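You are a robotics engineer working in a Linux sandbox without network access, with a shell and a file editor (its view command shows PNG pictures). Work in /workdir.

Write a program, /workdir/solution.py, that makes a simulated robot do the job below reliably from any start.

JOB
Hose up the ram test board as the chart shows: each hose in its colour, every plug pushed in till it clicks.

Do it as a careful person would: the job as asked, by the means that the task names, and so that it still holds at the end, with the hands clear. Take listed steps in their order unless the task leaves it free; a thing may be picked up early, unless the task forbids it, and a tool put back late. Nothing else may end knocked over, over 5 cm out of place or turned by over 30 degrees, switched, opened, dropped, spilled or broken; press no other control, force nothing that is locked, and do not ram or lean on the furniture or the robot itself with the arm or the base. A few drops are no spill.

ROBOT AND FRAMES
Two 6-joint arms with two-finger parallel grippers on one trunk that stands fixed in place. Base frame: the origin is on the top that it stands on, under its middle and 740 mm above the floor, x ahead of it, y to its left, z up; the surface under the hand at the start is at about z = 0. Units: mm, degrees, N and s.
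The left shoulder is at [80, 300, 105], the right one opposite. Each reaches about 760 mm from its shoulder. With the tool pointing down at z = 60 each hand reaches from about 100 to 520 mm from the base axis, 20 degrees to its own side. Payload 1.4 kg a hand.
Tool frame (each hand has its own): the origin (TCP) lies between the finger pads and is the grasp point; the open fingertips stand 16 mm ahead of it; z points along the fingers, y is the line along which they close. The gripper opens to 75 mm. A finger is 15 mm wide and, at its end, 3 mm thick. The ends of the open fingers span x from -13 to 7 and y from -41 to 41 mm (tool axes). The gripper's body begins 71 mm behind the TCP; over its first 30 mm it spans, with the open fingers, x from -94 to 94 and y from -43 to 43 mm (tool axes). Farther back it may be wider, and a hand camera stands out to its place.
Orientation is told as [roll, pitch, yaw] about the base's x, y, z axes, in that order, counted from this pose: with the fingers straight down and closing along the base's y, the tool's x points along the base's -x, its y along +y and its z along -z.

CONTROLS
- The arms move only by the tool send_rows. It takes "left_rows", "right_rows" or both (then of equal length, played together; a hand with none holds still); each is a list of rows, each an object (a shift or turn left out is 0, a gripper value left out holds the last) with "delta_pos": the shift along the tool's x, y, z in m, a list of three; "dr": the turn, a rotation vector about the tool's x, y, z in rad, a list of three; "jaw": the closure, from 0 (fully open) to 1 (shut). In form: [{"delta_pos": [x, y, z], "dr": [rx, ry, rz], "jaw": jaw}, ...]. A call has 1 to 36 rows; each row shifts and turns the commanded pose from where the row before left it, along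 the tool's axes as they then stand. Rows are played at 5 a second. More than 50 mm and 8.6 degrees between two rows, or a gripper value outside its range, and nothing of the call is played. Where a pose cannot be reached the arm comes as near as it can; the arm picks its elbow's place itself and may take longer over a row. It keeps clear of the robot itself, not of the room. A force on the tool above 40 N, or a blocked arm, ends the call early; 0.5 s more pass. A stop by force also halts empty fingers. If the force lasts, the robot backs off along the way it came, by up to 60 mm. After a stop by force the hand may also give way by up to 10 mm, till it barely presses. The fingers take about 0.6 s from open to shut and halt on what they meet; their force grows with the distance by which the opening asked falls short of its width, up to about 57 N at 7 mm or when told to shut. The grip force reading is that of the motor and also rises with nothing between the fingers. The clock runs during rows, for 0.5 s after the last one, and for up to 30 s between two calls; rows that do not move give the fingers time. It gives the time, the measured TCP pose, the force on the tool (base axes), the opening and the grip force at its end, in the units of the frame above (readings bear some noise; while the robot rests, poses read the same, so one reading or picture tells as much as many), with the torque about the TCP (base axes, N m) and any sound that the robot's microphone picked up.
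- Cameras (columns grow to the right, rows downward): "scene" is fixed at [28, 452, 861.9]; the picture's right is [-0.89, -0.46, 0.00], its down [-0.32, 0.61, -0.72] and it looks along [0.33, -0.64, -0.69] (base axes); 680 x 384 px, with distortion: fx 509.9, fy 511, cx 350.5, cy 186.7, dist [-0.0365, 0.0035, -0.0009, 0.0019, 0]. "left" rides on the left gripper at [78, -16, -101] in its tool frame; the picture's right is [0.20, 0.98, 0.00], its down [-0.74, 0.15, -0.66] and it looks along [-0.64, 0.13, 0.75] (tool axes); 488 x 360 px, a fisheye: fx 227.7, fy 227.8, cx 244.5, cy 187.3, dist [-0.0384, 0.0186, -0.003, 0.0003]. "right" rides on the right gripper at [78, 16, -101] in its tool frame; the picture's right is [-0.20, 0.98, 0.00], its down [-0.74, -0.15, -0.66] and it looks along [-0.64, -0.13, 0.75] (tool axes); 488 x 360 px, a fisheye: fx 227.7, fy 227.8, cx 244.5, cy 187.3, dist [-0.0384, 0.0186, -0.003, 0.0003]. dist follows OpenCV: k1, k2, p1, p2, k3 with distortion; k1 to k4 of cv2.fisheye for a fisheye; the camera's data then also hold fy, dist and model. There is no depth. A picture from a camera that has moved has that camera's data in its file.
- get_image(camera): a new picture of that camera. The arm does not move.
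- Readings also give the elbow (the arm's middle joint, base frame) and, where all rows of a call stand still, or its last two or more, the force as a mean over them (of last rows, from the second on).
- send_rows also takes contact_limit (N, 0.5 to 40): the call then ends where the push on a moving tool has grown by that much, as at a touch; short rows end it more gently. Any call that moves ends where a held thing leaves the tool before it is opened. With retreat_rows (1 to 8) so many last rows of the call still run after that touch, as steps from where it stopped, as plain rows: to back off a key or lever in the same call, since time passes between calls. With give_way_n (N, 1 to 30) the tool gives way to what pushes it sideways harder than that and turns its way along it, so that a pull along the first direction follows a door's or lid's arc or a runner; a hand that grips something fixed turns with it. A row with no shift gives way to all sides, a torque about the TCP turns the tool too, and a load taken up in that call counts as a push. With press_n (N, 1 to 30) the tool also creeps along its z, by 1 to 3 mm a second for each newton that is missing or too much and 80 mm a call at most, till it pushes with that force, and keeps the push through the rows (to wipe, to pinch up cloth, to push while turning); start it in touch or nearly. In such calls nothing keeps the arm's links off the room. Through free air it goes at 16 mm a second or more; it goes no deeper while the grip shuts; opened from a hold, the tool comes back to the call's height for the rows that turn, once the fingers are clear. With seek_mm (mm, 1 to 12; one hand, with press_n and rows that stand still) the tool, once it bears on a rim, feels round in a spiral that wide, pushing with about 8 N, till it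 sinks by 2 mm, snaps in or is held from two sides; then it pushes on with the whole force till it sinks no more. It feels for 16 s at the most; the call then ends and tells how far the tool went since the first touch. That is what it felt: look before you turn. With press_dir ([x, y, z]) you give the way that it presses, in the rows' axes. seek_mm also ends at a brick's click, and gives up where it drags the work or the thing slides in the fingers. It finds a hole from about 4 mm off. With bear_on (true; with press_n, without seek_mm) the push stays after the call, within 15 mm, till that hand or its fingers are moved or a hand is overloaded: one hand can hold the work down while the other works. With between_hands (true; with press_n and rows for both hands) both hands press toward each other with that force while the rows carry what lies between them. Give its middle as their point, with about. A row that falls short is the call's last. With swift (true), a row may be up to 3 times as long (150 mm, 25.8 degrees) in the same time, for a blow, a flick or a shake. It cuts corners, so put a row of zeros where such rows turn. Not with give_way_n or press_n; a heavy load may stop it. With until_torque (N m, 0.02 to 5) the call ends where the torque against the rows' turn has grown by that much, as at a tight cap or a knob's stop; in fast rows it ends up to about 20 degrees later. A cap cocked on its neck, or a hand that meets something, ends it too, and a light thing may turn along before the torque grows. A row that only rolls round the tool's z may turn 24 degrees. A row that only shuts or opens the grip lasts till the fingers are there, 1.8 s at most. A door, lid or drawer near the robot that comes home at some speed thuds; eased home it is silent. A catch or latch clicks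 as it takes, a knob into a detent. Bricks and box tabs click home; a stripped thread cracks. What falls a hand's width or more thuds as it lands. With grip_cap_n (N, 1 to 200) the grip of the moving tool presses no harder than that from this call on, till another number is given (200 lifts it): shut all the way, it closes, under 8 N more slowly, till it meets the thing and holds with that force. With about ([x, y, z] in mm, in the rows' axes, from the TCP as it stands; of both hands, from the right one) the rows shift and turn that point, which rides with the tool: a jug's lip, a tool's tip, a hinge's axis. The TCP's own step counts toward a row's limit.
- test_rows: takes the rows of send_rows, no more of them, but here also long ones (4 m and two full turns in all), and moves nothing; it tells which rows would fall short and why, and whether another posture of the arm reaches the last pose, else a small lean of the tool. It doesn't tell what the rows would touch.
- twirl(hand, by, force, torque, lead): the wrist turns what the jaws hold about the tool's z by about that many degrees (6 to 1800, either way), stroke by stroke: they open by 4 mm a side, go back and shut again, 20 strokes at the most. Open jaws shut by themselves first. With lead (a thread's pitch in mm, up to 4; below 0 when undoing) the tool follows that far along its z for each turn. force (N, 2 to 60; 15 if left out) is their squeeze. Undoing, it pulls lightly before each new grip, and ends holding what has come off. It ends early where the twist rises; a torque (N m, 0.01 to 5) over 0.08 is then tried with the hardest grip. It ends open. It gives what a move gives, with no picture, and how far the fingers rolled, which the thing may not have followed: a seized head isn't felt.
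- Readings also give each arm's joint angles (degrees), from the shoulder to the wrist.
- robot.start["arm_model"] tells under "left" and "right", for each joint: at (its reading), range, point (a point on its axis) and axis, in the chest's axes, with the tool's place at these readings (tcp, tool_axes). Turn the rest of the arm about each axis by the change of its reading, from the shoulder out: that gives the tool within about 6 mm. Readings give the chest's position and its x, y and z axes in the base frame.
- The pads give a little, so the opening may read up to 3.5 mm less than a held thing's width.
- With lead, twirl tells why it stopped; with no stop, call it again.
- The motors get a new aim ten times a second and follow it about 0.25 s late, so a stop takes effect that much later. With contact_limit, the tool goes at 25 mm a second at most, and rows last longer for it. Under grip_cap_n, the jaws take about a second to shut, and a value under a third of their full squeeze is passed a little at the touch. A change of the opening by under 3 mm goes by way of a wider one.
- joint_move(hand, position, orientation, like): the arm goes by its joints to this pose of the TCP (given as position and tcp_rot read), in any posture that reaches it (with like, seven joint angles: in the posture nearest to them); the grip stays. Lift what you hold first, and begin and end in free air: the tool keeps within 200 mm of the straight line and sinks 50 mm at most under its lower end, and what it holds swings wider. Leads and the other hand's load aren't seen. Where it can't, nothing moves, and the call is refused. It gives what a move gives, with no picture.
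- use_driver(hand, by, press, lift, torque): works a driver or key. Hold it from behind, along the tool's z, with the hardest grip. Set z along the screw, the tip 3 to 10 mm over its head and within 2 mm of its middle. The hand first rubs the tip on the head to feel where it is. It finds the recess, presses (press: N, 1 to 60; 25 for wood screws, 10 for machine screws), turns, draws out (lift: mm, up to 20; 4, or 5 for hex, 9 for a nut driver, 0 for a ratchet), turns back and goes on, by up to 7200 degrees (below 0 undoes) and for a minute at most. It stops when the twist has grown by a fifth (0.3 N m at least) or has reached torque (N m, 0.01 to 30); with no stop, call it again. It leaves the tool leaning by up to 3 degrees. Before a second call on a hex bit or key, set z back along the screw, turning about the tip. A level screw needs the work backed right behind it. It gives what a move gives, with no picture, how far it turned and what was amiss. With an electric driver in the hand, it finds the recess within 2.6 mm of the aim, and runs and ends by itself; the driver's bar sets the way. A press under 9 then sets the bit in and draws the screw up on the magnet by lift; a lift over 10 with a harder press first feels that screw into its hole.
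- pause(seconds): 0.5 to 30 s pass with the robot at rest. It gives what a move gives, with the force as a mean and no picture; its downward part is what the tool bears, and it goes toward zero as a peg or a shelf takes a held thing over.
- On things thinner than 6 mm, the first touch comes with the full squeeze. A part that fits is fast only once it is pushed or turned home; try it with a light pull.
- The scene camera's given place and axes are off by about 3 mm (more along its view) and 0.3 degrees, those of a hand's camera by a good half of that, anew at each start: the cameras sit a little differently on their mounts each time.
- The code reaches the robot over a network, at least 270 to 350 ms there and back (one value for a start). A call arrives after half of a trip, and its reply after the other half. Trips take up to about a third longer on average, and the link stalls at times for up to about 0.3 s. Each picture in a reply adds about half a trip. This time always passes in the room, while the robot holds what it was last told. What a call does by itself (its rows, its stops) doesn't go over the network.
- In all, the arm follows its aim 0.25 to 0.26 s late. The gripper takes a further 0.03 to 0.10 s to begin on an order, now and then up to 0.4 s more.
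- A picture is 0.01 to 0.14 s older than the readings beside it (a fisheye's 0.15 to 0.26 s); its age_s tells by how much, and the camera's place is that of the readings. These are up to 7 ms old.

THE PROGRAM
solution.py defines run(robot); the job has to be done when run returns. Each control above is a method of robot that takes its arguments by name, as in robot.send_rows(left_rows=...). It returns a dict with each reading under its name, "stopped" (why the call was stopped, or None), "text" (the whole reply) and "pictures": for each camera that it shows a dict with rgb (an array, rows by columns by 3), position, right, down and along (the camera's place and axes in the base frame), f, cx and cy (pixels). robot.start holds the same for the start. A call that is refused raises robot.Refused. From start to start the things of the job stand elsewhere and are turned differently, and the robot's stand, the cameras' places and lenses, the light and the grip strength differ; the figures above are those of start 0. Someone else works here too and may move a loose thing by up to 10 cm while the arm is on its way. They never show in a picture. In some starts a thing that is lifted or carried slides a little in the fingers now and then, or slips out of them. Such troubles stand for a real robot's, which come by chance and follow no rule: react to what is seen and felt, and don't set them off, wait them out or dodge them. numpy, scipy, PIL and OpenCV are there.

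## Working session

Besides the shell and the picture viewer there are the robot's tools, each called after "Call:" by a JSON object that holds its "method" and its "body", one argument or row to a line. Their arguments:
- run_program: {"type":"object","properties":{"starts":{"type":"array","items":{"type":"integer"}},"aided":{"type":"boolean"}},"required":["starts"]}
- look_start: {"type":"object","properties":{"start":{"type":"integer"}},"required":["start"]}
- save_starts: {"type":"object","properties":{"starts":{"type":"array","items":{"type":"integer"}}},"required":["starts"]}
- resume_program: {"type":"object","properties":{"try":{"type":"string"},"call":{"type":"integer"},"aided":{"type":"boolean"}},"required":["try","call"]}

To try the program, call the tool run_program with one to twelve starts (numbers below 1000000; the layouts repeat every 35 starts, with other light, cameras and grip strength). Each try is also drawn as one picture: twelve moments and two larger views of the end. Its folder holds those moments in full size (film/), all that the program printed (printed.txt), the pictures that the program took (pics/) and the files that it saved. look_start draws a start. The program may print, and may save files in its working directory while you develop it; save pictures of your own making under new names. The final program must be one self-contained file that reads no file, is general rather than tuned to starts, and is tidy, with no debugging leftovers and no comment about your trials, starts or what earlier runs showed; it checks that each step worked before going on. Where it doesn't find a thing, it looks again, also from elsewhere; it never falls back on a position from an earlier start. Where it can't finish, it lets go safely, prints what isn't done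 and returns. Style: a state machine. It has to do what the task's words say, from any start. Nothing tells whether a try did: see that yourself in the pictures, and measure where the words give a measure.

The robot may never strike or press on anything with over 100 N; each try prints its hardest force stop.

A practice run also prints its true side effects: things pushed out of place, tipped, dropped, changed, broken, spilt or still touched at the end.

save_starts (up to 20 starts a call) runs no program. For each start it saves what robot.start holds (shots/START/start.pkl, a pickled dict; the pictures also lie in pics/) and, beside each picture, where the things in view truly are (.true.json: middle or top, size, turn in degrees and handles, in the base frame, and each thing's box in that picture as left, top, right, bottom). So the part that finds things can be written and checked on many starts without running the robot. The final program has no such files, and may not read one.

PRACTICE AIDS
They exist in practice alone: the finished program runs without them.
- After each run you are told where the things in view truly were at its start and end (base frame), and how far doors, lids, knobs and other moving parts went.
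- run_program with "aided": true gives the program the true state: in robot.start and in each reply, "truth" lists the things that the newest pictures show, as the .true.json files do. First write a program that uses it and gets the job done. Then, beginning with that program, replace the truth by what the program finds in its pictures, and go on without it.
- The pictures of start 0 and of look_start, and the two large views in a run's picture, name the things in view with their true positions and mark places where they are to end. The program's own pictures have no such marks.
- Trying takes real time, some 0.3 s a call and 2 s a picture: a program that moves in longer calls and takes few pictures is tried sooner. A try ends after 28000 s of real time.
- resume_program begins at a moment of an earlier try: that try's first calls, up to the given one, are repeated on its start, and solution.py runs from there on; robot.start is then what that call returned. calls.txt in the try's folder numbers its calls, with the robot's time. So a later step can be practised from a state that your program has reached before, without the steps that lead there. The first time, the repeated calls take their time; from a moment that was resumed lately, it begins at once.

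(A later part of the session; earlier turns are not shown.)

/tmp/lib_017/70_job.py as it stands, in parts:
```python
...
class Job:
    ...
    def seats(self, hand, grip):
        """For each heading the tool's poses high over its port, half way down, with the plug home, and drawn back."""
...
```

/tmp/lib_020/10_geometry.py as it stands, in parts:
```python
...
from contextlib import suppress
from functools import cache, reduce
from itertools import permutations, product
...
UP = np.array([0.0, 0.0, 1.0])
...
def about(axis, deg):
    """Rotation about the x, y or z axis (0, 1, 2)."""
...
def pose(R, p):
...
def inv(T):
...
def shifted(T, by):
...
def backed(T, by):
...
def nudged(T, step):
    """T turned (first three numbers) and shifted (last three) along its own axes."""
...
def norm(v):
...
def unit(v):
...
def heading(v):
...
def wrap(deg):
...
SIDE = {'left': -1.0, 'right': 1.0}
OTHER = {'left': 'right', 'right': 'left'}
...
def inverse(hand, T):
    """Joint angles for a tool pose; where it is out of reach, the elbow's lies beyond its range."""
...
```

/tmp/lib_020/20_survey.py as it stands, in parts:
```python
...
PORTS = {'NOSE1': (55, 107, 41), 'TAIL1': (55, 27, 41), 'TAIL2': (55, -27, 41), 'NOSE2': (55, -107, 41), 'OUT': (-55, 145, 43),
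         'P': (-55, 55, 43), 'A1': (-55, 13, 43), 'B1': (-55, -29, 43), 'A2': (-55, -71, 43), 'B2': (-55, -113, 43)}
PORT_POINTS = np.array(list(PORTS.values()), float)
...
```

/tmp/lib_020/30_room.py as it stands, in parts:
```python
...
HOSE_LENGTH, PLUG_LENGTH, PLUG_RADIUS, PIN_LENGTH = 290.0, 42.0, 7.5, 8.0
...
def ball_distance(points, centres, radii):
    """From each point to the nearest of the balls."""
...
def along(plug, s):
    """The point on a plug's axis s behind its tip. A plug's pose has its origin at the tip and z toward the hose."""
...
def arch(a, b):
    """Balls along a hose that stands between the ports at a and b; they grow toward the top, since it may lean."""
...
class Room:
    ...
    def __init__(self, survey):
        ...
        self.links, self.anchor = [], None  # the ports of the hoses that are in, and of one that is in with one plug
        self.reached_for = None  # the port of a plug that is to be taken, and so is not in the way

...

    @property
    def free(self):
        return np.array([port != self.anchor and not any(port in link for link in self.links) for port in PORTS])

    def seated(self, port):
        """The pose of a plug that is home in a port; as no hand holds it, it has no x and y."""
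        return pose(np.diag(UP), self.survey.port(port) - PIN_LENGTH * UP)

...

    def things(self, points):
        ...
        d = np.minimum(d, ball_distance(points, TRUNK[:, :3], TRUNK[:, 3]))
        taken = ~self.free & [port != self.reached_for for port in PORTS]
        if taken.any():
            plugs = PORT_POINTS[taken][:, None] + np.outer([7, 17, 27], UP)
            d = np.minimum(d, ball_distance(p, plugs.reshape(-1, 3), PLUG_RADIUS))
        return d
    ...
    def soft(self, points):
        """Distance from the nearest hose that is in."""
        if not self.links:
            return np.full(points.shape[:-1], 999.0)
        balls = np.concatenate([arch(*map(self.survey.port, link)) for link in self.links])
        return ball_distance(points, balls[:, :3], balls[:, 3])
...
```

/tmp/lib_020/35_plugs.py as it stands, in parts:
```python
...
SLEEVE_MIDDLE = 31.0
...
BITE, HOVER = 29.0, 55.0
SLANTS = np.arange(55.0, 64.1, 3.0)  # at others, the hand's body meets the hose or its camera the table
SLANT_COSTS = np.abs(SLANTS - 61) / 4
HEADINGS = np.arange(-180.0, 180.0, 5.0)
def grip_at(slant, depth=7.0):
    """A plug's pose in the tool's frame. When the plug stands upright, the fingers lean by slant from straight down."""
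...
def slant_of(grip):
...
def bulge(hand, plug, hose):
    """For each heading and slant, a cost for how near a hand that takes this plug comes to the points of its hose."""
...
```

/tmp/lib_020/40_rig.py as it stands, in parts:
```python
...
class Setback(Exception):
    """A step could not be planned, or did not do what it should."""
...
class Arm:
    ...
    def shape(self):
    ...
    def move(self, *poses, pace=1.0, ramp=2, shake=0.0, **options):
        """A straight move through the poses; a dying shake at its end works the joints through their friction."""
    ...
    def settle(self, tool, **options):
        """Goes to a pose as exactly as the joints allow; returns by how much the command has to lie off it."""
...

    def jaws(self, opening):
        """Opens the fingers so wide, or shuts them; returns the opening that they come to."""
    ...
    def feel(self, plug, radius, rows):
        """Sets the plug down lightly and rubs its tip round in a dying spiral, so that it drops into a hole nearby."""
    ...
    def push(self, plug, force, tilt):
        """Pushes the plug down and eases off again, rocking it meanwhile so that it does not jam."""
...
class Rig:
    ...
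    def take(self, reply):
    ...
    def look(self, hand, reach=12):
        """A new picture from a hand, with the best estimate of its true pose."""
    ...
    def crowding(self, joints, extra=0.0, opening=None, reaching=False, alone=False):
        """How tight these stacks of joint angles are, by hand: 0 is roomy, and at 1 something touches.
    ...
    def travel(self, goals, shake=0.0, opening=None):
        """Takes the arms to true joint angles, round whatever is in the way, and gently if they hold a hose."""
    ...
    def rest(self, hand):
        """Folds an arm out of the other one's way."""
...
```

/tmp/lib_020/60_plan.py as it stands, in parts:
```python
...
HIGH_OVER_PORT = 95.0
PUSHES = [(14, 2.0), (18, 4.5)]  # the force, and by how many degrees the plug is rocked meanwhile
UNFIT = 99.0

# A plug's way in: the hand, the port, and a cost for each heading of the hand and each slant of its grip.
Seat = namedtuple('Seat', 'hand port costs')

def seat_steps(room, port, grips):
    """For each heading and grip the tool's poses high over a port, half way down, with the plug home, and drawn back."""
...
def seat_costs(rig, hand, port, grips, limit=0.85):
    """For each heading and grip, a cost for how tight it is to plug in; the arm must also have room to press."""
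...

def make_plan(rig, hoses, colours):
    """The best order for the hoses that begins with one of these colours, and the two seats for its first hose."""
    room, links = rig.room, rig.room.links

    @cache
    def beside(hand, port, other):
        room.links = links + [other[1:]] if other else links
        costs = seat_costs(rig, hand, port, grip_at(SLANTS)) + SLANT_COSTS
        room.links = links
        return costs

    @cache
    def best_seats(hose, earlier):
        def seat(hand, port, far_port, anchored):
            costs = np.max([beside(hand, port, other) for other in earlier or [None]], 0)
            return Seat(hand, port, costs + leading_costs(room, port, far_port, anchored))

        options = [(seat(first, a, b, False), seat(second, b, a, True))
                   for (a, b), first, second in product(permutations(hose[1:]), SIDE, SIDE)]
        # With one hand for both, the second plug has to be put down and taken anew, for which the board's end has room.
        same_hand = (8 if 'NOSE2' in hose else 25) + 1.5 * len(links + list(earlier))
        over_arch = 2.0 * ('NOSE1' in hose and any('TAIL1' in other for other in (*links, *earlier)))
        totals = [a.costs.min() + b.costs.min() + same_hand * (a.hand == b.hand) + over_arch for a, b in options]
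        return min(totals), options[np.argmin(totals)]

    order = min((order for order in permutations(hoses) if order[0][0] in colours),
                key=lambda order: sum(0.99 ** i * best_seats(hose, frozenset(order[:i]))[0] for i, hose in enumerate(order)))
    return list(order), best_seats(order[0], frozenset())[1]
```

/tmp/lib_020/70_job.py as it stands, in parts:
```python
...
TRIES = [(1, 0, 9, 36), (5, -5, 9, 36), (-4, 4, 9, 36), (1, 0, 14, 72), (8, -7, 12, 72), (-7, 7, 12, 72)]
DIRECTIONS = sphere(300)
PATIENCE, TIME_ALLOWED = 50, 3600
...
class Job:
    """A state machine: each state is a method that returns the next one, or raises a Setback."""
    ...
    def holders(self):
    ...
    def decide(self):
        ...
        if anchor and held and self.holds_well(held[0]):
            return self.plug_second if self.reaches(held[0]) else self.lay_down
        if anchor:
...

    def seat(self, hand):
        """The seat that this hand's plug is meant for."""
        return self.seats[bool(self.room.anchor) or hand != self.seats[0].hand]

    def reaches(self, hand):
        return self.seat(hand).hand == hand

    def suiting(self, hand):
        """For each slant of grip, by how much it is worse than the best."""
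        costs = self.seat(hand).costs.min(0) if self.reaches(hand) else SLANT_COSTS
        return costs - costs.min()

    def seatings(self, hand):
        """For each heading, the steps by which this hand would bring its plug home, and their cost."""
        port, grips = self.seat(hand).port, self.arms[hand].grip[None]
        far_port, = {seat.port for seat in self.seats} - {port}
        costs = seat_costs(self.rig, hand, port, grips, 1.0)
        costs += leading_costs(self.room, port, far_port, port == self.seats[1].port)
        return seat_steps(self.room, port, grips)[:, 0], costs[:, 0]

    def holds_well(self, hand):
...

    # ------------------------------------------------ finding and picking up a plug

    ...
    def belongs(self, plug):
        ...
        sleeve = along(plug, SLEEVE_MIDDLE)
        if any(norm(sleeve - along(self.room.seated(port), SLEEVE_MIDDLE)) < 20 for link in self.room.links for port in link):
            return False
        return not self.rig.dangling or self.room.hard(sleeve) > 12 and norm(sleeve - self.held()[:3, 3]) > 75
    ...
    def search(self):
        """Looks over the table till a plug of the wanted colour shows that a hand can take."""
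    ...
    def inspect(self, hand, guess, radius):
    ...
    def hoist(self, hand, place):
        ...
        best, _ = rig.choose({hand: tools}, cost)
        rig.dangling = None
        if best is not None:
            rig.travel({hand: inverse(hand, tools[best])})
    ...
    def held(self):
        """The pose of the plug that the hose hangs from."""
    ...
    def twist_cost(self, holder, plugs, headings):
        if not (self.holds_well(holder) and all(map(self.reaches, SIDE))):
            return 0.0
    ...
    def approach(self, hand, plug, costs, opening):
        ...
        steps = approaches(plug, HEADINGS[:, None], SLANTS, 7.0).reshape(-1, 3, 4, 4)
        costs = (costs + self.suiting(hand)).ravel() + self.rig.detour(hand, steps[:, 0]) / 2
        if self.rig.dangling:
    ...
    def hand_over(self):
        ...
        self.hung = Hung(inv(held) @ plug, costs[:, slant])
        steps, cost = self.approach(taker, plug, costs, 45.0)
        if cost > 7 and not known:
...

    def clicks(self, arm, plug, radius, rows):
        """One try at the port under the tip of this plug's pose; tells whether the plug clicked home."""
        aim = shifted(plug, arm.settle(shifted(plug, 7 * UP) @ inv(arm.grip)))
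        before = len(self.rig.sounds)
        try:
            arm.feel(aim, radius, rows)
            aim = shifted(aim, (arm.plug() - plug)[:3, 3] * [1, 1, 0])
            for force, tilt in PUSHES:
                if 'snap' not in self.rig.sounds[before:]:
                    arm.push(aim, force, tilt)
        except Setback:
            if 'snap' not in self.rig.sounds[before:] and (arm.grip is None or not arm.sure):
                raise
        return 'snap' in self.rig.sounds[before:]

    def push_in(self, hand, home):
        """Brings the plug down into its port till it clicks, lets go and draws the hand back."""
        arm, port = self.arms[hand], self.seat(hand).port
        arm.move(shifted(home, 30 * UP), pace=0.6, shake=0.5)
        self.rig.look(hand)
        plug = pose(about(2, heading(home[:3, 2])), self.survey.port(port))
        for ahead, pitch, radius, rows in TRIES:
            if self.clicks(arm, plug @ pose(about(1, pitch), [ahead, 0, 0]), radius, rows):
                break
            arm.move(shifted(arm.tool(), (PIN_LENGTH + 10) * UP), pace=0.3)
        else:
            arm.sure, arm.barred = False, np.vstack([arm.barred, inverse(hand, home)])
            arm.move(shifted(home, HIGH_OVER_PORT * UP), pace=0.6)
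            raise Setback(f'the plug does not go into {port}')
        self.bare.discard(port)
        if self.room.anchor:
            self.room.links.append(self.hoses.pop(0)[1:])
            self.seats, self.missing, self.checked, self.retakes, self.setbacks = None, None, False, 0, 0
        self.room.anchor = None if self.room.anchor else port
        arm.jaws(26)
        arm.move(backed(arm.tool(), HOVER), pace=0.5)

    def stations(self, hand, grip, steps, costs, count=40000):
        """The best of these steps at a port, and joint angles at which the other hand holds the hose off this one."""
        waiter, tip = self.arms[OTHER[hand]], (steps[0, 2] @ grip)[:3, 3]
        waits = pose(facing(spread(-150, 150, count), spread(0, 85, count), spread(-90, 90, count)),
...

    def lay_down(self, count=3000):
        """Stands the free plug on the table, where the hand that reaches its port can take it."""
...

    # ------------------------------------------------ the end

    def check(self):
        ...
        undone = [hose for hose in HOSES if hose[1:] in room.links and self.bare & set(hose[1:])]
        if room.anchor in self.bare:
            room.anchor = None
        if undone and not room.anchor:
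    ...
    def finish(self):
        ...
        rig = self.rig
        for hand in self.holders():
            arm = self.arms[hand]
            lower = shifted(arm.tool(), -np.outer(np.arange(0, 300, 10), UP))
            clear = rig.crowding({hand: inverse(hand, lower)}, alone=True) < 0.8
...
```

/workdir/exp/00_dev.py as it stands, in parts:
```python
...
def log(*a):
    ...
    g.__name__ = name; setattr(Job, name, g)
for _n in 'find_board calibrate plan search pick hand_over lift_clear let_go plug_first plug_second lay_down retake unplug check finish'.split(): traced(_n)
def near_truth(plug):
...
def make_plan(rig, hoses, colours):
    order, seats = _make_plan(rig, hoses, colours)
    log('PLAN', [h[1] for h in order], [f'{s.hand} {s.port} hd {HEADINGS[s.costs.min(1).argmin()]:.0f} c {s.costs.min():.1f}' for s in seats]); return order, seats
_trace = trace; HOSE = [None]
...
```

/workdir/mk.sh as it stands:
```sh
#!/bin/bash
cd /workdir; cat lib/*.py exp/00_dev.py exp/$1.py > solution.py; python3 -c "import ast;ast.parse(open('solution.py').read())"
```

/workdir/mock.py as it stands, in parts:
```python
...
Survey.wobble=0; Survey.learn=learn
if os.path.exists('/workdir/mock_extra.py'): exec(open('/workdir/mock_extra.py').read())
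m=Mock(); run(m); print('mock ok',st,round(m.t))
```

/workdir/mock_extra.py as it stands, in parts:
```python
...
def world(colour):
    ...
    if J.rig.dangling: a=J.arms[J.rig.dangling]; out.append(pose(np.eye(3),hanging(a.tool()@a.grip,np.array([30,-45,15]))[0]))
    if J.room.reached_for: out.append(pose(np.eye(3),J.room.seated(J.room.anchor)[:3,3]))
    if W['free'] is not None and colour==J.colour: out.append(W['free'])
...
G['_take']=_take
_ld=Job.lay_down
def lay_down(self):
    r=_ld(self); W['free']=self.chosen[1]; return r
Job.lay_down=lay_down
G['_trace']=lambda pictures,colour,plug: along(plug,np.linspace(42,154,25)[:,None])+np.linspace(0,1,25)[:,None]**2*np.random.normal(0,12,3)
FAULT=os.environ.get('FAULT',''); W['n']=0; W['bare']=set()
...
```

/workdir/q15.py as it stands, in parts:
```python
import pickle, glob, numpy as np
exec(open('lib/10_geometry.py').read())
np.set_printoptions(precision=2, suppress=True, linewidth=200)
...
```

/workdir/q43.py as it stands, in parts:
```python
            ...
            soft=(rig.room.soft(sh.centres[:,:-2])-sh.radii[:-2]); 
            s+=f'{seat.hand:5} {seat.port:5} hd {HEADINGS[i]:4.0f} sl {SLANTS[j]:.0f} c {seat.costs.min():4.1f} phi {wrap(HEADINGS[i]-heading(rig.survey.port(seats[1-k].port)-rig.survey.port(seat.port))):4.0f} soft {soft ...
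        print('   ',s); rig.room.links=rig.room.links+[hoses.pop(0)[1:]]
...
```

```bash
cd /workdir; cat > q57.py <<'E'
from q44 import *
def table(B,links):
    rig=rig_for(B,links); print(B,links)
    for port,free in zip(PORTS,rig.room.free):
        if not free: continue
        s=''
        for hand in SIDE:
            c=seat_costs(rig,hand,port,grip_at(SLANTS)); ok=np.flatnonzero(c.min(1)<c.min()+2)
            s+=f' {hand} {c.min():5.1f} '+(f'hd {HEADINGS[c.min(1).argmin()]:4.0f} [{HEADINGS[ok].min():.0f},{HEADINGS[ok].max():.0f}]' if c.min()<50 else '').ljust(22)
        print('  ',port.ljust(6),s)
for B in [(235,-120),(235,-170)]:
    table(B,[('NOSE2','B2')])
for B in [(385,-270),(385,-220)]: table(B,[])
E
python3 q57.py
```

```text
(235, -120) [('NOSE2', 'B2')]
   NOSE1   left   0.0 hd -110 [-110,-5]      right   0.1 hd   10 [10,110]      
   TAIL1   left   0.0 hd -115 [-115,-35]     right   2.7 hd  -25 [-25,-25]     
   TAIL2   left   0.0 hd -115 [-115,-65]     right  19.1 hd   75 [75,80]       
   OUT     left   0.0 hd -120 [-135,-30]     right   0.3 hd   45 [40,120]      
   P       left   0.0 hd -120 [-120,-50]     right   2.7 hd   20 [20,20]       
   A1      left   0.0 hd -120 [-120,-5]      right   0.6 hd   10 [10,10]       
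   B1      left   0.0 hd -120 [-120,-5]      right   4.5 hd    5 [5,5]         
   A2      left   0.9 hd  -70 [-120,-20]     right  99.0                       
(235, -170) [('NOSE2', 'B2')]
   NOSE1   left   0.0 hd -110 [-115,-5]      right   0.1 hd   10 [10,110]      
   TAIL1   left   0.0 hd -115 [-115,-35]     right   2.5 hd  -25 [-25,-25]     
   TAIL2   left   0.0 hd -115 [-115,-65]     right  19.2 hd   75 [70,80]       
   OUT     left   0.0 hd -130 [-140,-40]     right   0.5 hd  120 [30,120]      
   P       left   0.0 hd -120 [-120,-5]      right   1.4 hd   10 [10,10]       
   A1      left   0.0 hd -120 [-120,-10]     right  99.0                       
   B1      left   0.0 hd -120 [-120,-25]     right  99.0                       
   A2      left   0.9 hd  -70 [-120,-45]     right  99.0                       
(385, -270) []
   NOSE1   left   0.0 hd -100 [-100,-40]     right   0.0 hd  -40 [-50,10]      
   TAIL1   left   0.2 hd  -75 [-75,-70]      right   0.3 hd  -60 [-60,-60]     
   TAIL2   left  99.0                        right   0.0 hd  -60 [-65,70]      
   NOSE2   left  99.0                        right   0.0 hd   30 [-65,60]      
   OUT     left   0.0 hd -120 [-125,10]      right   0.0 hd  -25 [-35,75]      
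   P       left   0.0 hd -110 [-120,-5]      right   0.0 hd  -35 [-50,75]      
   A1      left   0.0 hd  -70 [-75,-20]      right   0.0 hd  -45 [-55,75]      
   B1      left   0.0 hd  -70 [-75,-30]      right   0.0 hd  -50 [-60,65]      
   A2      left   0.5 hd  -65 [-75,-60]      right   0.0 hd  -60 [-65,55]      
   B2      left  99.0                        right   0.0 hd  -60 [-65,50]      
(385, -220) []
   NOSE1   left   0.0 hd -105 [-105,-5]      right   0.0 hd  -35 [-45,10]      
   TAIL1   left   0.0 hd  -75 [-75,-35]      right   2.3 hd  -25 [-25,75]      
   TAIL2   left   0.3 hd  -75 [-75,-65]      right   0.0 hd  -55 [-65,75]      
   NOSE2   left  99.0                        right   0.0 hd   30 [-65,65]      
   OUT     left   0.0 hd -115 [-125,15]      right   0.0 hd  -20 [-30,75]      
   P       left   0.0 hd -115 [-120,5]       right   0.0 hd  -30 [-40,75]      
   A1      left   0.0 hd  -70 [-115,-5]      right   0.0 hd  -35 [-45,75]      
   B1      left   0.0 hd  -75 [-75,-15]      right   0.0 hd  -40 [-55,75]      
   A2      left   0.0 hd  -75 [-75,-30]      right   0.0 hd  -50 [-60,65]      
   B2      left   0.2 hd  -65 [-75,-50]      right   0.0 hd  -60 [-65,55]      
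```

```bash
cd /workdir; cat > q58.py <<'E'
import re,glob,numpy as np
rows=[];ok=[]
for f in sorted(glob.glob('runs/01[89]_start*/log.txt')+glob.glob('runs/020_start*/log.txt')):
    felt=None
    for l in open(f):
        m=re.search(r'felt \d+ \[([^\]]*)\]',l)
        if m: felt=float(m[1].split()[2])
        m=re.search(r'push (\d+) \[([^\]]*)\]',l)
        if m:
            z=float(m[2].split()[2]); t=re.search(r' z ([\d.]+) tilt (\d+)',l)
            if 'snap' in l: ok.append((int(m[1]),felt,z))
            elif t and m[1]=='18': rows.append((f[5:18],felt,z,float(t[1]),int(t[2])))
for r in sorted(rows,key=lambda r:r[3]): print(r, round(r[2]-r[1],1))
ok=np.array(ok); print(len(ok),(ok[:,0]==18).sum(),np.percentile(ok[:,1],[2,10,50,90,98]),np.percentile(ok[:,2],[2,10,50,90,98]))
E
python3 q58.py
```

```text
('020_start107/', 1.4, -2.7, 58.0, 15) -4.1
('020_start133/', -0.8, -4.1, 58.0, 16) -3.3
('020_start105/', -5.9, -9.2, 59.0, 15) -3.3
('020_start105/', -4.3, -9.1, 59.0, 14) -4.8
('020_start105/', -6.0, -8.6, 59.0, 18) -2.6
('020_start105/', -7.1, -8.2, 60.0, 25) -1.1
('019_start112/', -2.7, -2.4, 63.0, 24) 0.3
('020_start105/', -4.7, -4.7, 63.0, 22) 0.0
('018_start75/l', -0.3, 0.3, 64.0, 12) 0.6
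('018_start83/l', -3.0, -2.6, 64.0, 11) 0.4
('020_start103/', -0.6, -0.5, 64.0, 11) 0.1
('020_start105/', -3.7, -4.4, 64.0, 12) -0.7
('020_start126/', -4.2, -3.4, 64.0, 12) 0.8
('018_start70/l', -1.4, -1.3, 65.0, 3) 0.1
('018_start70/l', -1.5, -1.2, 65.0, 2) 0.3
('018_start70/l', -1.6, -1.3, 65.0, 1) 0.3
('018_start70/l', -1.8, -1.4, 65.0, 7) 0.4
('018_start72/l', 0.5, 1.7, 65.0, 4) 1.2
('018_start74/l', -1.5, -1.0, 65.0, 4) 0.5
('018_start74/l', -1.2, -0.8, 65.0, 4) 0.4
('018_start74/l', -1.7, -1.0, 65.0, 11) 0.7
('018_start74/l', 0.6, 0.8, 65.0, 3) 0.2
('018_start75/l', 1.2, 1.1, 65.0, 4) -0.1
('018_start75/l', 0.9, 0.7, 65.0, 5) -0.2
('018_start77/l', -1.4, -1.5, 65.0, 4) -0.1
('018_start77/l', -0.6, -0.6, 65.0, 1) 0.0
('018_start83/l', -1.9, -1.6, 65.0, 4) 0.3
('018_start83/l', -2.1, -1.7, 65.0, 4) 0.4
('018_start98/l', -0.9, -0.3, 65.0, 9) 0.6
('018_start98/l', -1.1, -0.6, 65.0, 10) 0.5
('018_start98/l', -1.0, -0.8, 65.0, 5) 0.2
('019_start134/', 6.7, -0.1, 65.0, 6) -6.8
('019_start16/l', -0.9, -0.8, 65.0, 2) 0.1
('019_start48/l', -2.0, -1.4, 65.0, 3) 0.6
('020_start103/', -0.2, -0.9, 65.0, 11) -0.7
('020_start103/', -0.3, -0.7, 65.0, 15) -0.4
('020_start103/', -0.5, -0.2, 65.0, 7) 0.3
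('020_start103/', 0.5, 0.4, 65.0, 3) -0.1
('020_start104/', 2.9, 0.5, 65.0, 0) -2.4
('020_start104/', 2.1, 0.2, 65.0, 7) -1.9
('020_start104/', 3.3, -0.4, 65.0, 4) -3.7
('020_start104/', -1.5, -0.8, 65.0, 3) 0.7
('020_start110/', 0.6, 0.4, 65.0, 2) -0.2
('020_start110/', -0.1, -0.3, 65.0, 7) -0.2
('020_start114/', 2.1, 2.9, 65.0, 3) 0.8
('020_start114/', 1.6, 2.1, 65.0, 7) 0.5
('020_start126/', -3.4, -3.2, 65.0, 7) 0.2
('020_start126/', -2.9, -2.7, 65.0, 2) 0.2
('020_start126/', -3.5, -3.3, 65.0, 8) 0.2
('020_start133/', 0.5, -1.3, 65.0, 9) -1.8
('020_start133/', 3.0, 2.6, 65.0, 6) -0.4
('020_start133/', 2.1, 2.1, 65.0, 2) 0.0
('020_start147/', 4.2, -0.7, 65.0, 3) -4.9
('020_start168/', -0.3, 0.9, 65.0, 3) 1.2
('020_start168/', -0.0, 0.9, 65.0, 6) 0.9
('018_start76/l', 1.4, 1.3, 66.0, 7) -0.1
('019_start112/', 12.7, -0.4, 66.0, 4) -13.1
('020_start104/', 10.6, -0.5, 66.0, 3) -11.1
('020_start104/', 4.8, -0.2, 66.0, 4) -5.0
('020_start104/', 6.8, 0.2, 66.0, 6) -6.6
('020_start168/', 10.2, -0.8, 66.0, 7) -11.0
('019_start112/', 11.4, 1.5, 67.0, 10) -9.9
('020_start104/', 6.0, 2.7, 67.0, 5) -3.3
('020_start104/', 8.6, 2.1, 67.0, 9) -6.5
('020_start104/', 8.2, 0.5, 67.0, 1) -7.7
('019_start112/', 10.7, 2.2, 68.0, 9) -8.5
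('020_start147/', 4.6, 4.5, 69.0, 3) -0.1
('020_start104/', 10.7, 5.1, 70.0, 10) -5.6
('020_start104/', 7.3, 5.0, 70.0, 11) -2.3
('019_start112/', 12.2, 4.7, 71.0, 3) -7.5
('020_start168/', 6.2, 4.4, 71.0, 9) -1.8
349 17 [-5.4   -4.3   -2.9   -1.1   -0.196] [-11.004 -10.1    -8.9    -7.48   -6.492]
```

```bash
cd /workdir; cat > p21.py <<'E'
from ed import *
# ---- planner
sub('lib/60_plan.py', """# A plug's way in: the hand, the port, and a cost for each heading of the hand and each slant of its grip.
Seat = namedtuple('Seat', 'hand port costs')""", """RESTING_SPAN, RESTING_FORCE = 190.0, 5.0  # for a plug that is stood loosely in a port's mouth

# A plug's way to a port: a cost for each heading of the hand and each slant of its grip, and the hose's share of it.
Seat = namedtuple('Seat', 'hand port costs leading')""")
swap('lib/60_plan.py', 'def make_plan', None, '''def make_plan(rig, hoses, colours):
    """The best order for the hoses that begins with one of these colours, and the seats for its first hose.

    Where only one hand gets at both ports, the other one stands the second plug in the mouth of a free port for it."""
    room, links = rig.room, rig.room.links
    leading = cache(partial(leading_costs, room))

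    @cache
    def beside(hand, port, other):
        room.links = links + [other[1:]] if other else links
        costs = seat_costs(rig, hand, port, grip_at(SLANTS)) + SLANT_COSTS
        room.links = links
        return costs

    @cache
    def best_seats(hose, earlier):
        def seat(hand, port, *leads):
            costs = np.max([beside(hand, port, other) for other in earlier or [None]], 0)
            return Seat(hand, port, costs + leading(port, *leads), leading(port, *leads))

        taken, options = {port for link in (*links, *earlier, hose) for port in link}, []
        for (a, b), hand in product(permutations(hose[1:]), SIDE):
            options.append((0.0, [seat(hand, a, b, False), seat(OTHER[hand], b, a, True)]))
            for spare in (port for port in PORTS if port not in taken):
                span = norm(np.subtract(PORTS[spare], PORTS[a]))
                options.append((SAME_HAND + ((span - RESTING_SPAN) / 30) ** 2 + seat(hand, spare, a, False).costs.min(),
                                [seat(hand, a, spare, False), seat(OTHER[hand], spare, a, True), seat(hand, b, a, True)]))
        over_arch = 2.0 * ('NOSE1' in hose and 'TAIL1' in taken)
        return min(((cost + sum(seat.costs.min() for seat in seats) + over_arch, seats) for cost, seats in options),
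                   key=lambda option: option[0])

    order = min((order for order in permutations(hoses) if order[0][0] in colours),
                key=lambda order: sum(0.99 ** i * best_seats(hose, frozenset(order[:i]))[0] for i, hose in enumerate(order)))
    return list(order), best_seats(order[0], frozenset())[1]
''')
sub('lib/60_plan.py', "UNFIT = 99.0\n", "UNFIT, SAME_HAND = 99.0, 6.0\n")
sub('lib/10_geometry.py', "import cache, reduce", "import cache, partial, reduce")
# ---- room
sub('lib/30_room.py', """        self.reached_for = None""", """        self.parked = None  # the port in whose mouth that hose's other plug stands
        self.reached_for = None""")
sub('lib/30_room.py', "[port != self.anchor and not any(port in link for link in self.links) for port in PORTS]", "[not any(port in link for link in (*self.links, (self.anchor, self.parked))) for port in PORTS]")
sub('lib/30_room.py', """        if not self.links:
            return np.full(points.shape[:-1], 999.0)
        balls = np.concatenate([arch(*map(self.survey.port, link)) for link in self.links])""", """        links = self.links + [(self.anchor, self.parked)] * bool(self.anchor and self.parked)
        if not links:
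            return np.full(points.shape[:-1], 999.0)
        balls = np.concatenate([arch(*map(self.survey.port, link)) for link in links])""")
# ---- job
J='lib/70_job.py'
sub(J, "return self.plug_second if self.reaches(held[0]) else self.lay_down", "return self.plug_second")
swap(J, "    def seat(self, hand):", "    # ------------------------------------------------ finding and picking", '''    def seat(self, hand):
        """The next seat that is meant for this hand."""
        return next(seat for seat in self.seats if seat.hand == hand)

    def suiting(self, hand):
        """For each slant of grip, by how much it is worse than the best."""
        costs = self.seat(hand).costs.min(0)
        return costs - costs.min()

    def seatings(self, hand):
        """For each heading, the steps by which this hand would bring its plug home, and their cost."""
        seat, grips = self.seat(hand), self.arms[hand].grip[None]
        return seat_steps(self.room, seat.port, grips)[:, 0], (seat_costs(self.rig, hand, seat.port, grips, 1.0) + seat.leading)[:, 0]

    def holds_well(self, hand):
        """Whether a hand's grip suits its port; with each setback, less is asked of it."""
        arm, bearable = self.arms[hand], self.seat(hand).costs.min() + 4 + self.setbacks
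        return arm.sure and 48 < slant_of(arm.grip) < 70 and self.seatings(hand)[1].min() < bearable

''')
sub(J, "if not (self.holds_well(holder) and all(map(self.reaches, SIDE))):", "if not self.holds_well(holder):")
sub(J, "costs = (costs + self.suiting(hand)).ravel() + ", "costs = costs.ravel() + ")
sub(J, "steps, cost = self.approach(taker, plug, costs, 45.0)", "steps, cost = self.approach(taker, plug, costs + self.suiting(taker), 45.0)")
swap(J, "    def clicks(self", "    def stations(self", '''    def clicks(self, arm, plug, radius, rows):
        """One try at the port under the tip of this plug's pose; tells whether the plug clicked home."""
        def snapped():
            return 'snap' in self.rig.sounds[before:]

        aim, before = arm.hover(plug), len(self.rig.sounds)
        try:
            arm.feel(aim, radius, rows)
            felt = (arm.plug() - plug)[:3, 3]
            aim = shifted(aim, felt * [1, 1, 0])
            for force, tilt in PUSHES:
                if not snapped():
                    arm.push(aim, force, tilt)
            sunk = (arm.plug() - plug)[2, 3] < min(felt[2] - 1.8, -2)
            for pitch in PITCHES * sunk:  # it is in the port's mouth, so it must stand askew in the fingers
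                pitched = nudged(aim, [0, pitch, 0, 0, 0, 0])
                tool = shifted(pitched, -6 * UP) @ inv(arm.grip)
                if not snapped() and self.rig.crowding({arm.hand: inverse(arm.hand, tool)}, alone=True) < 1.1:
                    arm.move(tool, pace=0.3)
                    arm.push(pitched, *PUSHES[0])
        except Setback:
            if not snapped() and (arm.grip is None or not arm.sure):
                raise
        return snapped()

    def push_in(self, hand, home):
        """Brings the plug down to its seat: till it clicks in a port of its own, or else loosely. Then the hand lets go."""
        arm, room, port = self.arms[hand], self.room, self.seat(hand).port
        arm.move(shifted(home, 30 * UP), pace=0.6, shake=0.5)
        self.rig.look(hand)
        plug = pose(about(2, heading(home[:3, 2])), self.survey.port(port))
        if port not in self.hoses[0]:
            aim = arm.hover(plug)
            arm.feel(aim, *TRIES[0][2:])
            arm.push(shifted(aim, (arm.plug() - plug)[:3, 3] * [1, 1, 0]), RESTING_FORCE, PUSHES[0][1])
            room.parked, self.retakes = port, 3
        else:
            for ahead, pitch, radius, rows in TRIES:
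                if self.clicks(arm, plug @ pose(about(1, pitch), [ahead, 0, 0]), radius, rows):
                    break
                arm.move(shifted(arm.tool(), (PIN_LENGTH + 10) * UP), pace=0.3)
            else:
                arm.sure, arm.barred = False, np.vstack([arm.barred, inverse(hand, home)])
                arm.move(shifted(home, HIGH_OVER_PORT * UP), pace=0.6)
                raise Setback(f'the plug does not go into {port}')
            self.bare.discard(port)
            if room.anchor:
                room.links.append(self.hoses.pop(0)[1:])
                self.missing, self.checked, self.retakes, self.setbacks = None, False, 0, 0
            room.anchor = None if room.anchor else port
        self.seats = self.seats[1:]
        arm.jaws(26)
        arm.move(backed(arm.tool(), HOVER), pace=0.5)

''')
sub(J, "DIRECTIONS = sphere", "PITCHES = [9, -8, 17]\nDIRECTIONS = sphere")
sub(J, "for pitch in PITCHES * sunk:", "for pitch in PITCHES if sunk else []:")
swap(J, "    def lay_down(self", "    # ------------------------------------------------ the end", '''    def draw_out(self, hand, port, radius, costs):
        """Takes the plug that stands at a port; returns the tool's pose that has it drawn up along its axis."""
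        self.room.reached_for = port
        plug, pictures = self.inspect(hand, pose(np.eye(3), self.room.seated(port)[:3, 3]), radius)
        steps, _ = self.approach(hand, plug, costs + bulge(hand, plug, trace(pictures, self.colour, plug)), 32.0)
        if steps is None:
            raise Setback('the plug cannot be reached')
        self.take(hand, plug, pictures, steps, 32.0)
        return shifted(steps[-1], HIGH_OVER_PORT * unit(plug[:3, 2] + UP))

    def retake(self):
        """The hand that put the first plug in takes the second one from where the other hand has stood it."""
        rig, hand = self.rig, self.seats[0].hand
        self.retakes -= 1
        rig.rest(OTHER[hand])
        high = self.draw_out(hand, self.room.parked, [150, 90, 35][self.retakes], self.suiting(hand))
        self.room.parked, self.retakes, before = None, 0, rig.sounds
        self.arms[hand].move(high, pace=0.2)
        rig.sounds = before
        return self.decide

    def unplug(self):
        """Draws the plug that is in out again, so that the hose can be begun anew."""
        rig, room, grips = self.rig, self.room, grip_at(SLANTS[2:3])
        port = room.reached_for = room.anchor
        costs = {hand: seat_costs(rig, hand, port, grips)[:, 0] for hand in SIDE if hand not in self.holders()}
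        hand = min(costs, key=lambda hand: costs[hand].min())
        rig.rest(hand if self.holders() else OTHER[hand])
        if self.holders():
            try:
                _, wait = self.stations(hand, grips[0], seat_steps(room, port, grips)[:, 0], costs[hand])
            except Setback:
                self.put_down(OTHER[hand])
                raise
            rig.travel({OTHER[hand]: wait})
        high = self.draw_out(hand, port, 20, SLANT_COSTS)
        room.anchor, room.parked, self.seats, before = None, None, None, rig.sounds
        self.arms[hand].move(high, pace=0.2)
        rig.sounds = before
        if self.holders() == [hand]:
            self.hoist(hand, high[:3, 3])
        return self.decide

    def put_down(self, hand):
        """Lowers a held plug as far as there is room, and lets go of it."""
        rig, arm = self.rig, self.arms[hand]
        lower = shifted(arm.tool(), -np.outer(np.arange(0, 300, 10), UP))
        clear = rig.crowding({hand: inverse(hand, lower)}, alone=True) < 0.8
        with suppress(Setback, rig.robot.Refused):
            arm.move(lower[max(np.argmin(np.r_[clear, False]) - 1, 0)], pace=0.5)
        with suppress(Setback, rig.robot.Refused):
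            arm.jaws(45)
            arm.move(backed(arm.tool(), HOVER), pace=0.5)

''')
swap(J, "        for hand in self.holders():\n            arm = self.arms[hand]\n            lower", "        rig.dangling = None\n        for hand in [*SIDE] * 3", "        for hand in self.holders():\n            self.put_down(hand)\n")
sub(J, "        if room.anchor in self.bare:\n            room.anchor = None", "        if room.anchor in self.bare:\n            room.anchor, room.parked, self.seats, self.retakes = None, None, None, 0")
sub('lib/40_rig.py', "    def jaws(self, opening):", '''    def hover(self, plug):
        """Brings the held plug to just over this pose; returns the pose that it has to be told, to get there."""
        return shifted(plug, self.settle(shifted(plug, 7 * UP) @ inv(self.grip)))

    def jaws(self, opening):''')
sub('exp/00_dev.py', "plug_second lay_down retake", "plug_second retake")
sub('exp/00_dev.py', "{s.costs.min():.1f}' for s in seats]); return", "{s.costs.min():.1f}' for s in seats]); return")
sub('mock_extra.py', """_ld=Job.lay_down
def lay_down(self):
    r=_ld(self); W['free']=self.chosen[1]; return r
Job.lay_down=lay_down
""", "")
sub('mock_extra.py', "J.room.seated(J.room.anchor)", "J.room.seated(J.room.reached_for)")
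E
python3 p21.py; cat mock.py | head -80; grep -n "snap" mock.py; cat dev.py | head -30
```

```text
"""Kinematic mock: no pictures, the survey learns the true board at once."""
import sys,os,pickle,json,glob,runpy,numpy as np
st=int(sys.argv[1]); os.makedirs(f'/tmp/mock_start{st}',exist_ok=True); os.chdir(f'/tmp/mock_start{st}')
if os.path.exists('log.txt'): os.remove('log.txt')
G={}; exec(compile(open("/workdir/solution.py").read(),"/workdir/solution.py","exec"),G); globals().update({k:v for k,v in G.items() if not k.startswith('__')})
BOARDS={**{k:(230,-120) for k in(7,34)},28:(228,-166),29:(242,-22),8:(284,-169),26:(284,-169),0:(385,-270),30:(385,-270),6:(385,-215),33:(385,-215),18:(340,-226),**{k:(383,-70) for k in(4,21,24,32)},31:(380,-120),**{k:(338,-122) for k in(16,17,25)},1:(336,-166)}
B=BOARDS.get(st%35,(385,30))
class Mock:
    class Refused(Exception): pass
    def __init__(s):
        s.start=pickle.load(open(f'/workdir/shots/{st%35}/start.pkl','rb')); s.t=0
        s.start['truth']=list({(t['name'],tuple(t['centre'])):t for f in glob.glob(f'/workdir/shots/{st%35}/pics/*.true.json') for t in json.load(open(f))['things']}.values())
        s.T={h:forward(h,np.delete(s.start[h+'_joint angles'],2)) for h in SIDE}; s.o={h:75 for h in SIDE}
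        s.M={h:inv(s.T[h])@Picture(s.start['pictures'][h]).T for h in SIDE}
    def rep(s):
        r=dict(s.start,t=round(s.t,1),stopped=None,text='',pictures={})
        for h in SIDE: r[h+'_joint angles']=np.insert(inverse(h,s.T[h]),2,0).tolist(); r[h+'_opening']=s.o[h]; r[h+'_position']=s.T[h][:3,3].tolist()
        return r
    def send_rows(s,**kw):
        for h in SIDE:
            rows=kw.get(h+'_rows',[]); assert len(rows)<=36
            for r in rows:
                d=np.array(r.get('delta_pos',[0,0,0]))*1000; a=np.degrees(r.get('dr',[0,0,0])); assert norm(d)<50 and norm(a)<8.6,(d,a)
                s.T[h]=nudged(s.T[h],np.r_[a,d])
                if slack(inverse(h,s.T[h]))<-2: log('LIMIT',h,inverse(h,s.T[h]))
                if 'jaw' in r: assert 0<=r['jaw']<=1; s.o[h]=max(75*(1-r['jaw']),13.5)
            n=len(rows) or locals().get('n',0)
        s.t+=.8+.2*n; r=s.rep()
        fault(s,r)
        if sys._getframe(5).f_code.co_name=='push' or sys._getframe(4).f_code.co_name=='push': r['heard']='snap'
        return r
    def joint_move(s,**kw): s.t+=1; return s.rep()
    def pause(s,seconds): s.t+=seconds; return s.rep()
    def get_image(s,camera):
        p=dict(s.start['pictures'][camera]); s.t+=.4
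        if camera in SIDE:
            T=s.T[camera]@s.M[camera]; p.update(position=T[:3,3],right=T[:3,0],down=T[:3,1],along=T[:3,2],rgb=p['rgb']*0+100)
        return dict(stopped=None,pictures={camera:p},truth=s.start['truth'])
def learn(self,hand,q,picture,free,reach):
    picture.T=self.camera(hand,q,self.x); uv=picture.project(PORT_POINTS[free]+[*B,0]); n=int(((uv[:,1]>5)&(uv[:,1]<150)&(abs(uv[:,0]-244)<190)).sum())
    if n<(7 if reach>100 else 3): return 0
    self.x[:2]=B; return n
Survey.wobble=0; Survey.learn=learn
if os.path.exists('/workdir/mock_extra.py'): exec(open('/workdir/mock_extra.py').read())
m=Mock(); run(m); print('mock ok',st,round(m.t))
30:        if sys._getframe(5).f_code.co_name=='push' or sys._getframe(4).f_code.co_name=='push': r['heard']='snap'
import json,glob,os,pickle,sys
for f in sorted(glob.glob('/workdir/lib/*.py')): exec(compile(open(f).read(),f,'exec'))
np.set_printoptions(precision=2,suppress=True,linewidth=200)
def load(path):
    d=json.load(open(path[:-4]+'.json')); d['rgb']=cv2.imread(path)[...,::-1].copy(); return Picture(d)
def rundir(run,start=None): return glob.glob(f'/workdir/runs/{run:03d}_start{"*" if start is None else start}')[0]
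def pic(run,start,n):
    return load([f for f in glob.glob(rundir(run,start)+'/pics/*.png') if int(os.path.basename(f).split('_')[0])==n][0])
def save(im,name='a',s=1):
    im=np.clip(im,0,255).astype(np.uint8)
    if s!=1: im=cv2.resize(im,None,fx=s,fy=s,interpolation=cv2.INTER_CUBIC)
    cv2.imwrite(f'/workdir/view/{name}.png',im[...,::-1] if im.ndim==3 else im)
BOARDS={**{k:(230,-120) for k in(7,34)},28:(228,-166),29:(242,-22),8:(284,-169),26:(284,-169),0:(385,-270),30:(385,-270),6:(385,-215),33:(385,-215),18:(340,-226),**{k:(383,-70) for k in(4,21,24,32)},31:(380,-120),**{k:(338,-122) for k in(16,17,25)},1:(336,-166)}
def board_of(s): return BOARDS.get(s%35,(385,30))
def shots(run,start,tag=None):
    d=rundir(run,start); out=[]; woods={h:[] for h in SIDE}
    fs=sorted(glob.glob(d+'/pics/*.png'),key=lambda f:int(os.path.basename(f).split('_')[0]))[3:]
    by=dict(zip([int(l.split()[0]) for l in open(d+'/calls.txt') if 'get_image' in l],fs))
    for n,a in pickle.load(open(d+'/pics.pkl','rb')).items():
        if n not in by: continue
        f=by[n]
        p=Picture.__new__(Picture); p.__dict__.update(a); p.n=n; p.rgb=cv2.imread(f)[...,::-1].copy(); out.append(p)
        w=wood_colour(p.rgb); woods[p.hand]+=[w] if w is not None else []; p.gain=WOOD/np.median(woods[p.hand] or [WOOD],0)
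    out=[p for p in out if not tag or p.tag.startswith(tag)]
    for p in out: p.shares=shares(p.rgb*p.gain)
    return out

def draw(im,p,plug,col=(0,255,0),k=1,off=(0,0)):
    a=plug[:3,2]; side=unit(np.cross(a,p.T[:3,3]-plug[:3,3]))
    prof=[(0,2.2),(10,2.2),(10,7.2),(22,7.2),(22,6.5),(38,6.5),(42,3),(65,3)]; pts=[along(plug,s)+u*side for s,u in prof]+[along(plug,s)-u*side for s,u in prof[::-1]]
```

```bash
cd /workdir; python3 - <<'E'
from ed import *
sub('lib/70_job.py', """        if any(norm(sleeve - along(self.room.seated(port), SLEEVE_MIDDLE)) < 20 for link in self.room.links for port in link):
            return False""", """        if any(norm(sleeve - along(self.room.seated(port), SLEEVE_MIDDLE)) < 20 for port in self.room.standing):
            return False""")
sub('lib/30_room.py', """    def seated(self, port):""", """    @property
    def standing(self):
        \"\"\"The ports whose plugs are to be left alone.\"\"\"
        return [port for port, free in zip(PORTS, self.free) if not free and port != self.reached_for]

    def seated(self, port):""")
sub('lib/30_room.py', """        taken = ~self.free & [port != self.reached_for for port in PORTS]
        if taken.any():
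            plugs = PORT_POINTS[taken][:, None] + np.outer([7, 17, 27], UP)
            d = np.minimum(d, ball_distance(p, plugs.reshape(-1, 3), PLUG_RADIUS))""", """        plugs = [PORTS[port] + height * UP for port in self.standing for height in (7, 17, 27)]
        if plugs:
            d = np.minimum(d, ball_distance(p, np.array(plugs), PLUG_RADIUS))""")
s=open('q43.py').read()
s=s.replace("phi {wrap(HEADINGS[i]-heading(rig.survey.port(seats[1-k].port)-rig.survey.port(seat.port))):4.0f} ","").replace(" sl {SLANTS[j]:.0f}","").replace("for B in [","for B in eval(sys.argv[1]) if sys.argv[1:] else [")
open('q43.py','w').write(s)
E
(OMP_NUM_THREADS=1 python3 q43.py "[(230,-120),(228,-166),(242,-22),(284,-169)]" > /tmp/a.txt &  OMP_NUM_THREADS=1 python3 q43.py "[(385,-270),(385,-215),(340,-226),(385,30)]" > /tmp/b.txt; wait); cat /tmp/a.txt /tmp/b.txt
```

```text
(230, -120)
    left  OUT   hd -105 c  0.0 soft  944@52 | right P     hd  120 c  2.3 soft  944@52 | 
    right TAIL2 hd   75 c  1.6 soft   94@14 | left  A2    hd  -25 c  0.9 soft   52@30 | 
    left  TAIL1 hd -115 c  1.0 soft   30@ 1 | right A1    hd   10 c  3.6 soft   -3@14 | 
    right B1    hd    5 c  9.2 soft  -14@29 | left  NOSE1 hd -110 c  0.0 soft   49@29 | 
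    right NOSE2 hd   65 c  1.3 soft   23@14 | left  B2    hd  -40 c 16.1 soft  -23@36 | 
    16.1
(228, -166)
    right NOSE2 hd   55 c  2.1 soft  944@52 | left  B2    hd  -75 c  2.9 soft  944@52 | 
    left  TAIL2 hd  -75 c  1.2 soft   46@19 | right P     hd   10 c  3.1 soft   66@55 | left  A2    hd  -65 c  1.4 soft   14@16 | 
    right TAIL1 hd  -25 c  5.4 soft    3@36 | left  A1    hd  -70 c  0.4 soft   45@ 4 | 
    right NOSE1 hd   10 c  3.7 soft   -2@30 | left  B1    hd  -25 c  4.4 soft  -11@14 | 
    left  OUT   hd -100 c  0.0 soft   63@14 | right P     hd   10 c  4.8 soft  -11@29 | 
    14.7
(242, -22)
    left  OUT   hd -100 c  1.7 soft  944@52 | right P     hd   45 c  0.4 soft  944@52 | 
    left  TAIL1 hd  -75 c  1.6 soft   13@38 | right A1    hd   30 c  2.5 soft    4@14 | 
    right B1    hd  105 c  1.3 soft   11@19 | left  NOSE1 hd  -95 c  0.1 soft   38@38 | 
    right TAIL2 hd   75 c  1.7 soft   14@14 | left  A2    hd   -5 c  2.7 soft    4@10 | 
    right NOSE2 hd   85 c  0.6 soft   32@14 | left  B2    hd  -10 c  3.2 soft   -3@14 | 
    17.8
(284, -169)
    right NOSE2 hd   55 c  1.0 soft  944@52 | left  B2    hd  -55 c  0.2 soft  944@52 | 
    right TAIL2 hd  -50 c  5.3 soft   29@29 | left  A2    hd  -65 c  1.4 soft   14@16 | 
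    left  TAIL1 hd  -75 c  0.6 soft   28@16 | right A1    hd   -5 c  1.1 soft   28@29 | 
    left  OUT   hd  -90 c  0.0 soft   96@ 4 | right P     hd    0 c  3.2 soft   -4@29 | 
    right B1    hd  -15 c  5.6 soft  -11@14 | left  NOSE1 hd -110 c  0.0 soft   49@29 | 
    15.5
(385, -270)
    right NOSE2 hd   50 c  0.4 soft  944@52 | left  A1    hd  -45 c  0.0 soft  944@52 | right B2    hd   30 c  0.0 soft  944@52 | 
    right TAIL2 hd  -60 c  1.3 soft   36@29 | left  A2    hd  -65 c  2.6 soft   14@16 | 
    left  TAIL1 hd  -75 c  0.8 soft   28@16 | right A1    hd  -35 c  0.1 soft   39@19 | 
    right P     hd  -25 c  2.3 soft    6@19 | left  OUT   hd  -90 c  0.0 soft   96@ 4 | 
    right B1    hd  -30 c  6.6 soft  -12@14 | left  NOSE1 hd  -95 c  0.1 soft   38@38 | 
    15.0
(385, -215)
    right NOSE2 hd   60 c  0.9 soft  944@52 | left  B2    hd  -65 c  0.7 soft  944@52 | 
    left  TAIL2 hd  -75 c  0.6 soft   46@19 | right A2    hd  -45 c  1.5 soft   10@16 | 
    left  TAIL1 hd  -75 c  0.6 soft   28@16 | right A1    hd  -20 c  0.0 soft   34@29 | 
    right NOSE1 hd  -35 c  0.5 soft   32@36 | left  B1    hd  -20 c  3.5 soft  -10@14 | 
    right P     hd  -25 c  2.3 soft    6@19 | left  OUT   hd  -90 c  0.0 soft   68@14 | 
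    15.7
(340, -226)
    right NOSE2 hd   50 c  1.0 soft  944@52 | left  B2    hd  -65 c  0.5 soft  944@52 | 
    left  TAIL2 hd  -75 c  0.5 soft   46@19 | right A2    hd  -45 c  1.9 soft   10@16 | 
    left  TAIL1 hd  -75 c  0.6 soft   28@16 | right A1    hd  -25 c  0.3 soft   36@29 | 
    right NOSE1 hd  -35 c  0.5 soft   32@36 | left  B1    hd  -30 c  6.0 soft  -13@14 | 
    right P     hd  -15 c  2.6 soft    3@29 | left  OUT   hd  -90 c  0.0 soft   68@14 | 
    15.4
(385, 30)
    left  TAIL2 hd  -75 c  0.5 soft  944@52 | right A2    hd   20 c  0.0 soft  944@52 | 
    left  TAIL1 hd  -75 c  0.6 soft   28@16 | right A1    hd   -5 c  0.0 soft   28@29 | 
    right NOSE2 hd   95 c  0.5 soft   37@14 | left  B2    hd   10 c  1.7 soft    5@14 | 
    right P     hd  -10 c  2.8 soft    0@29 | left  OUT   hd  -75 c  0.0 soft   98@16 | 
    right B1    hd   -5 c  2.7 soft   -4@14 | left  NOSE1 hd  -85 c  0.1 soft   31@38 | 
    17.3
```

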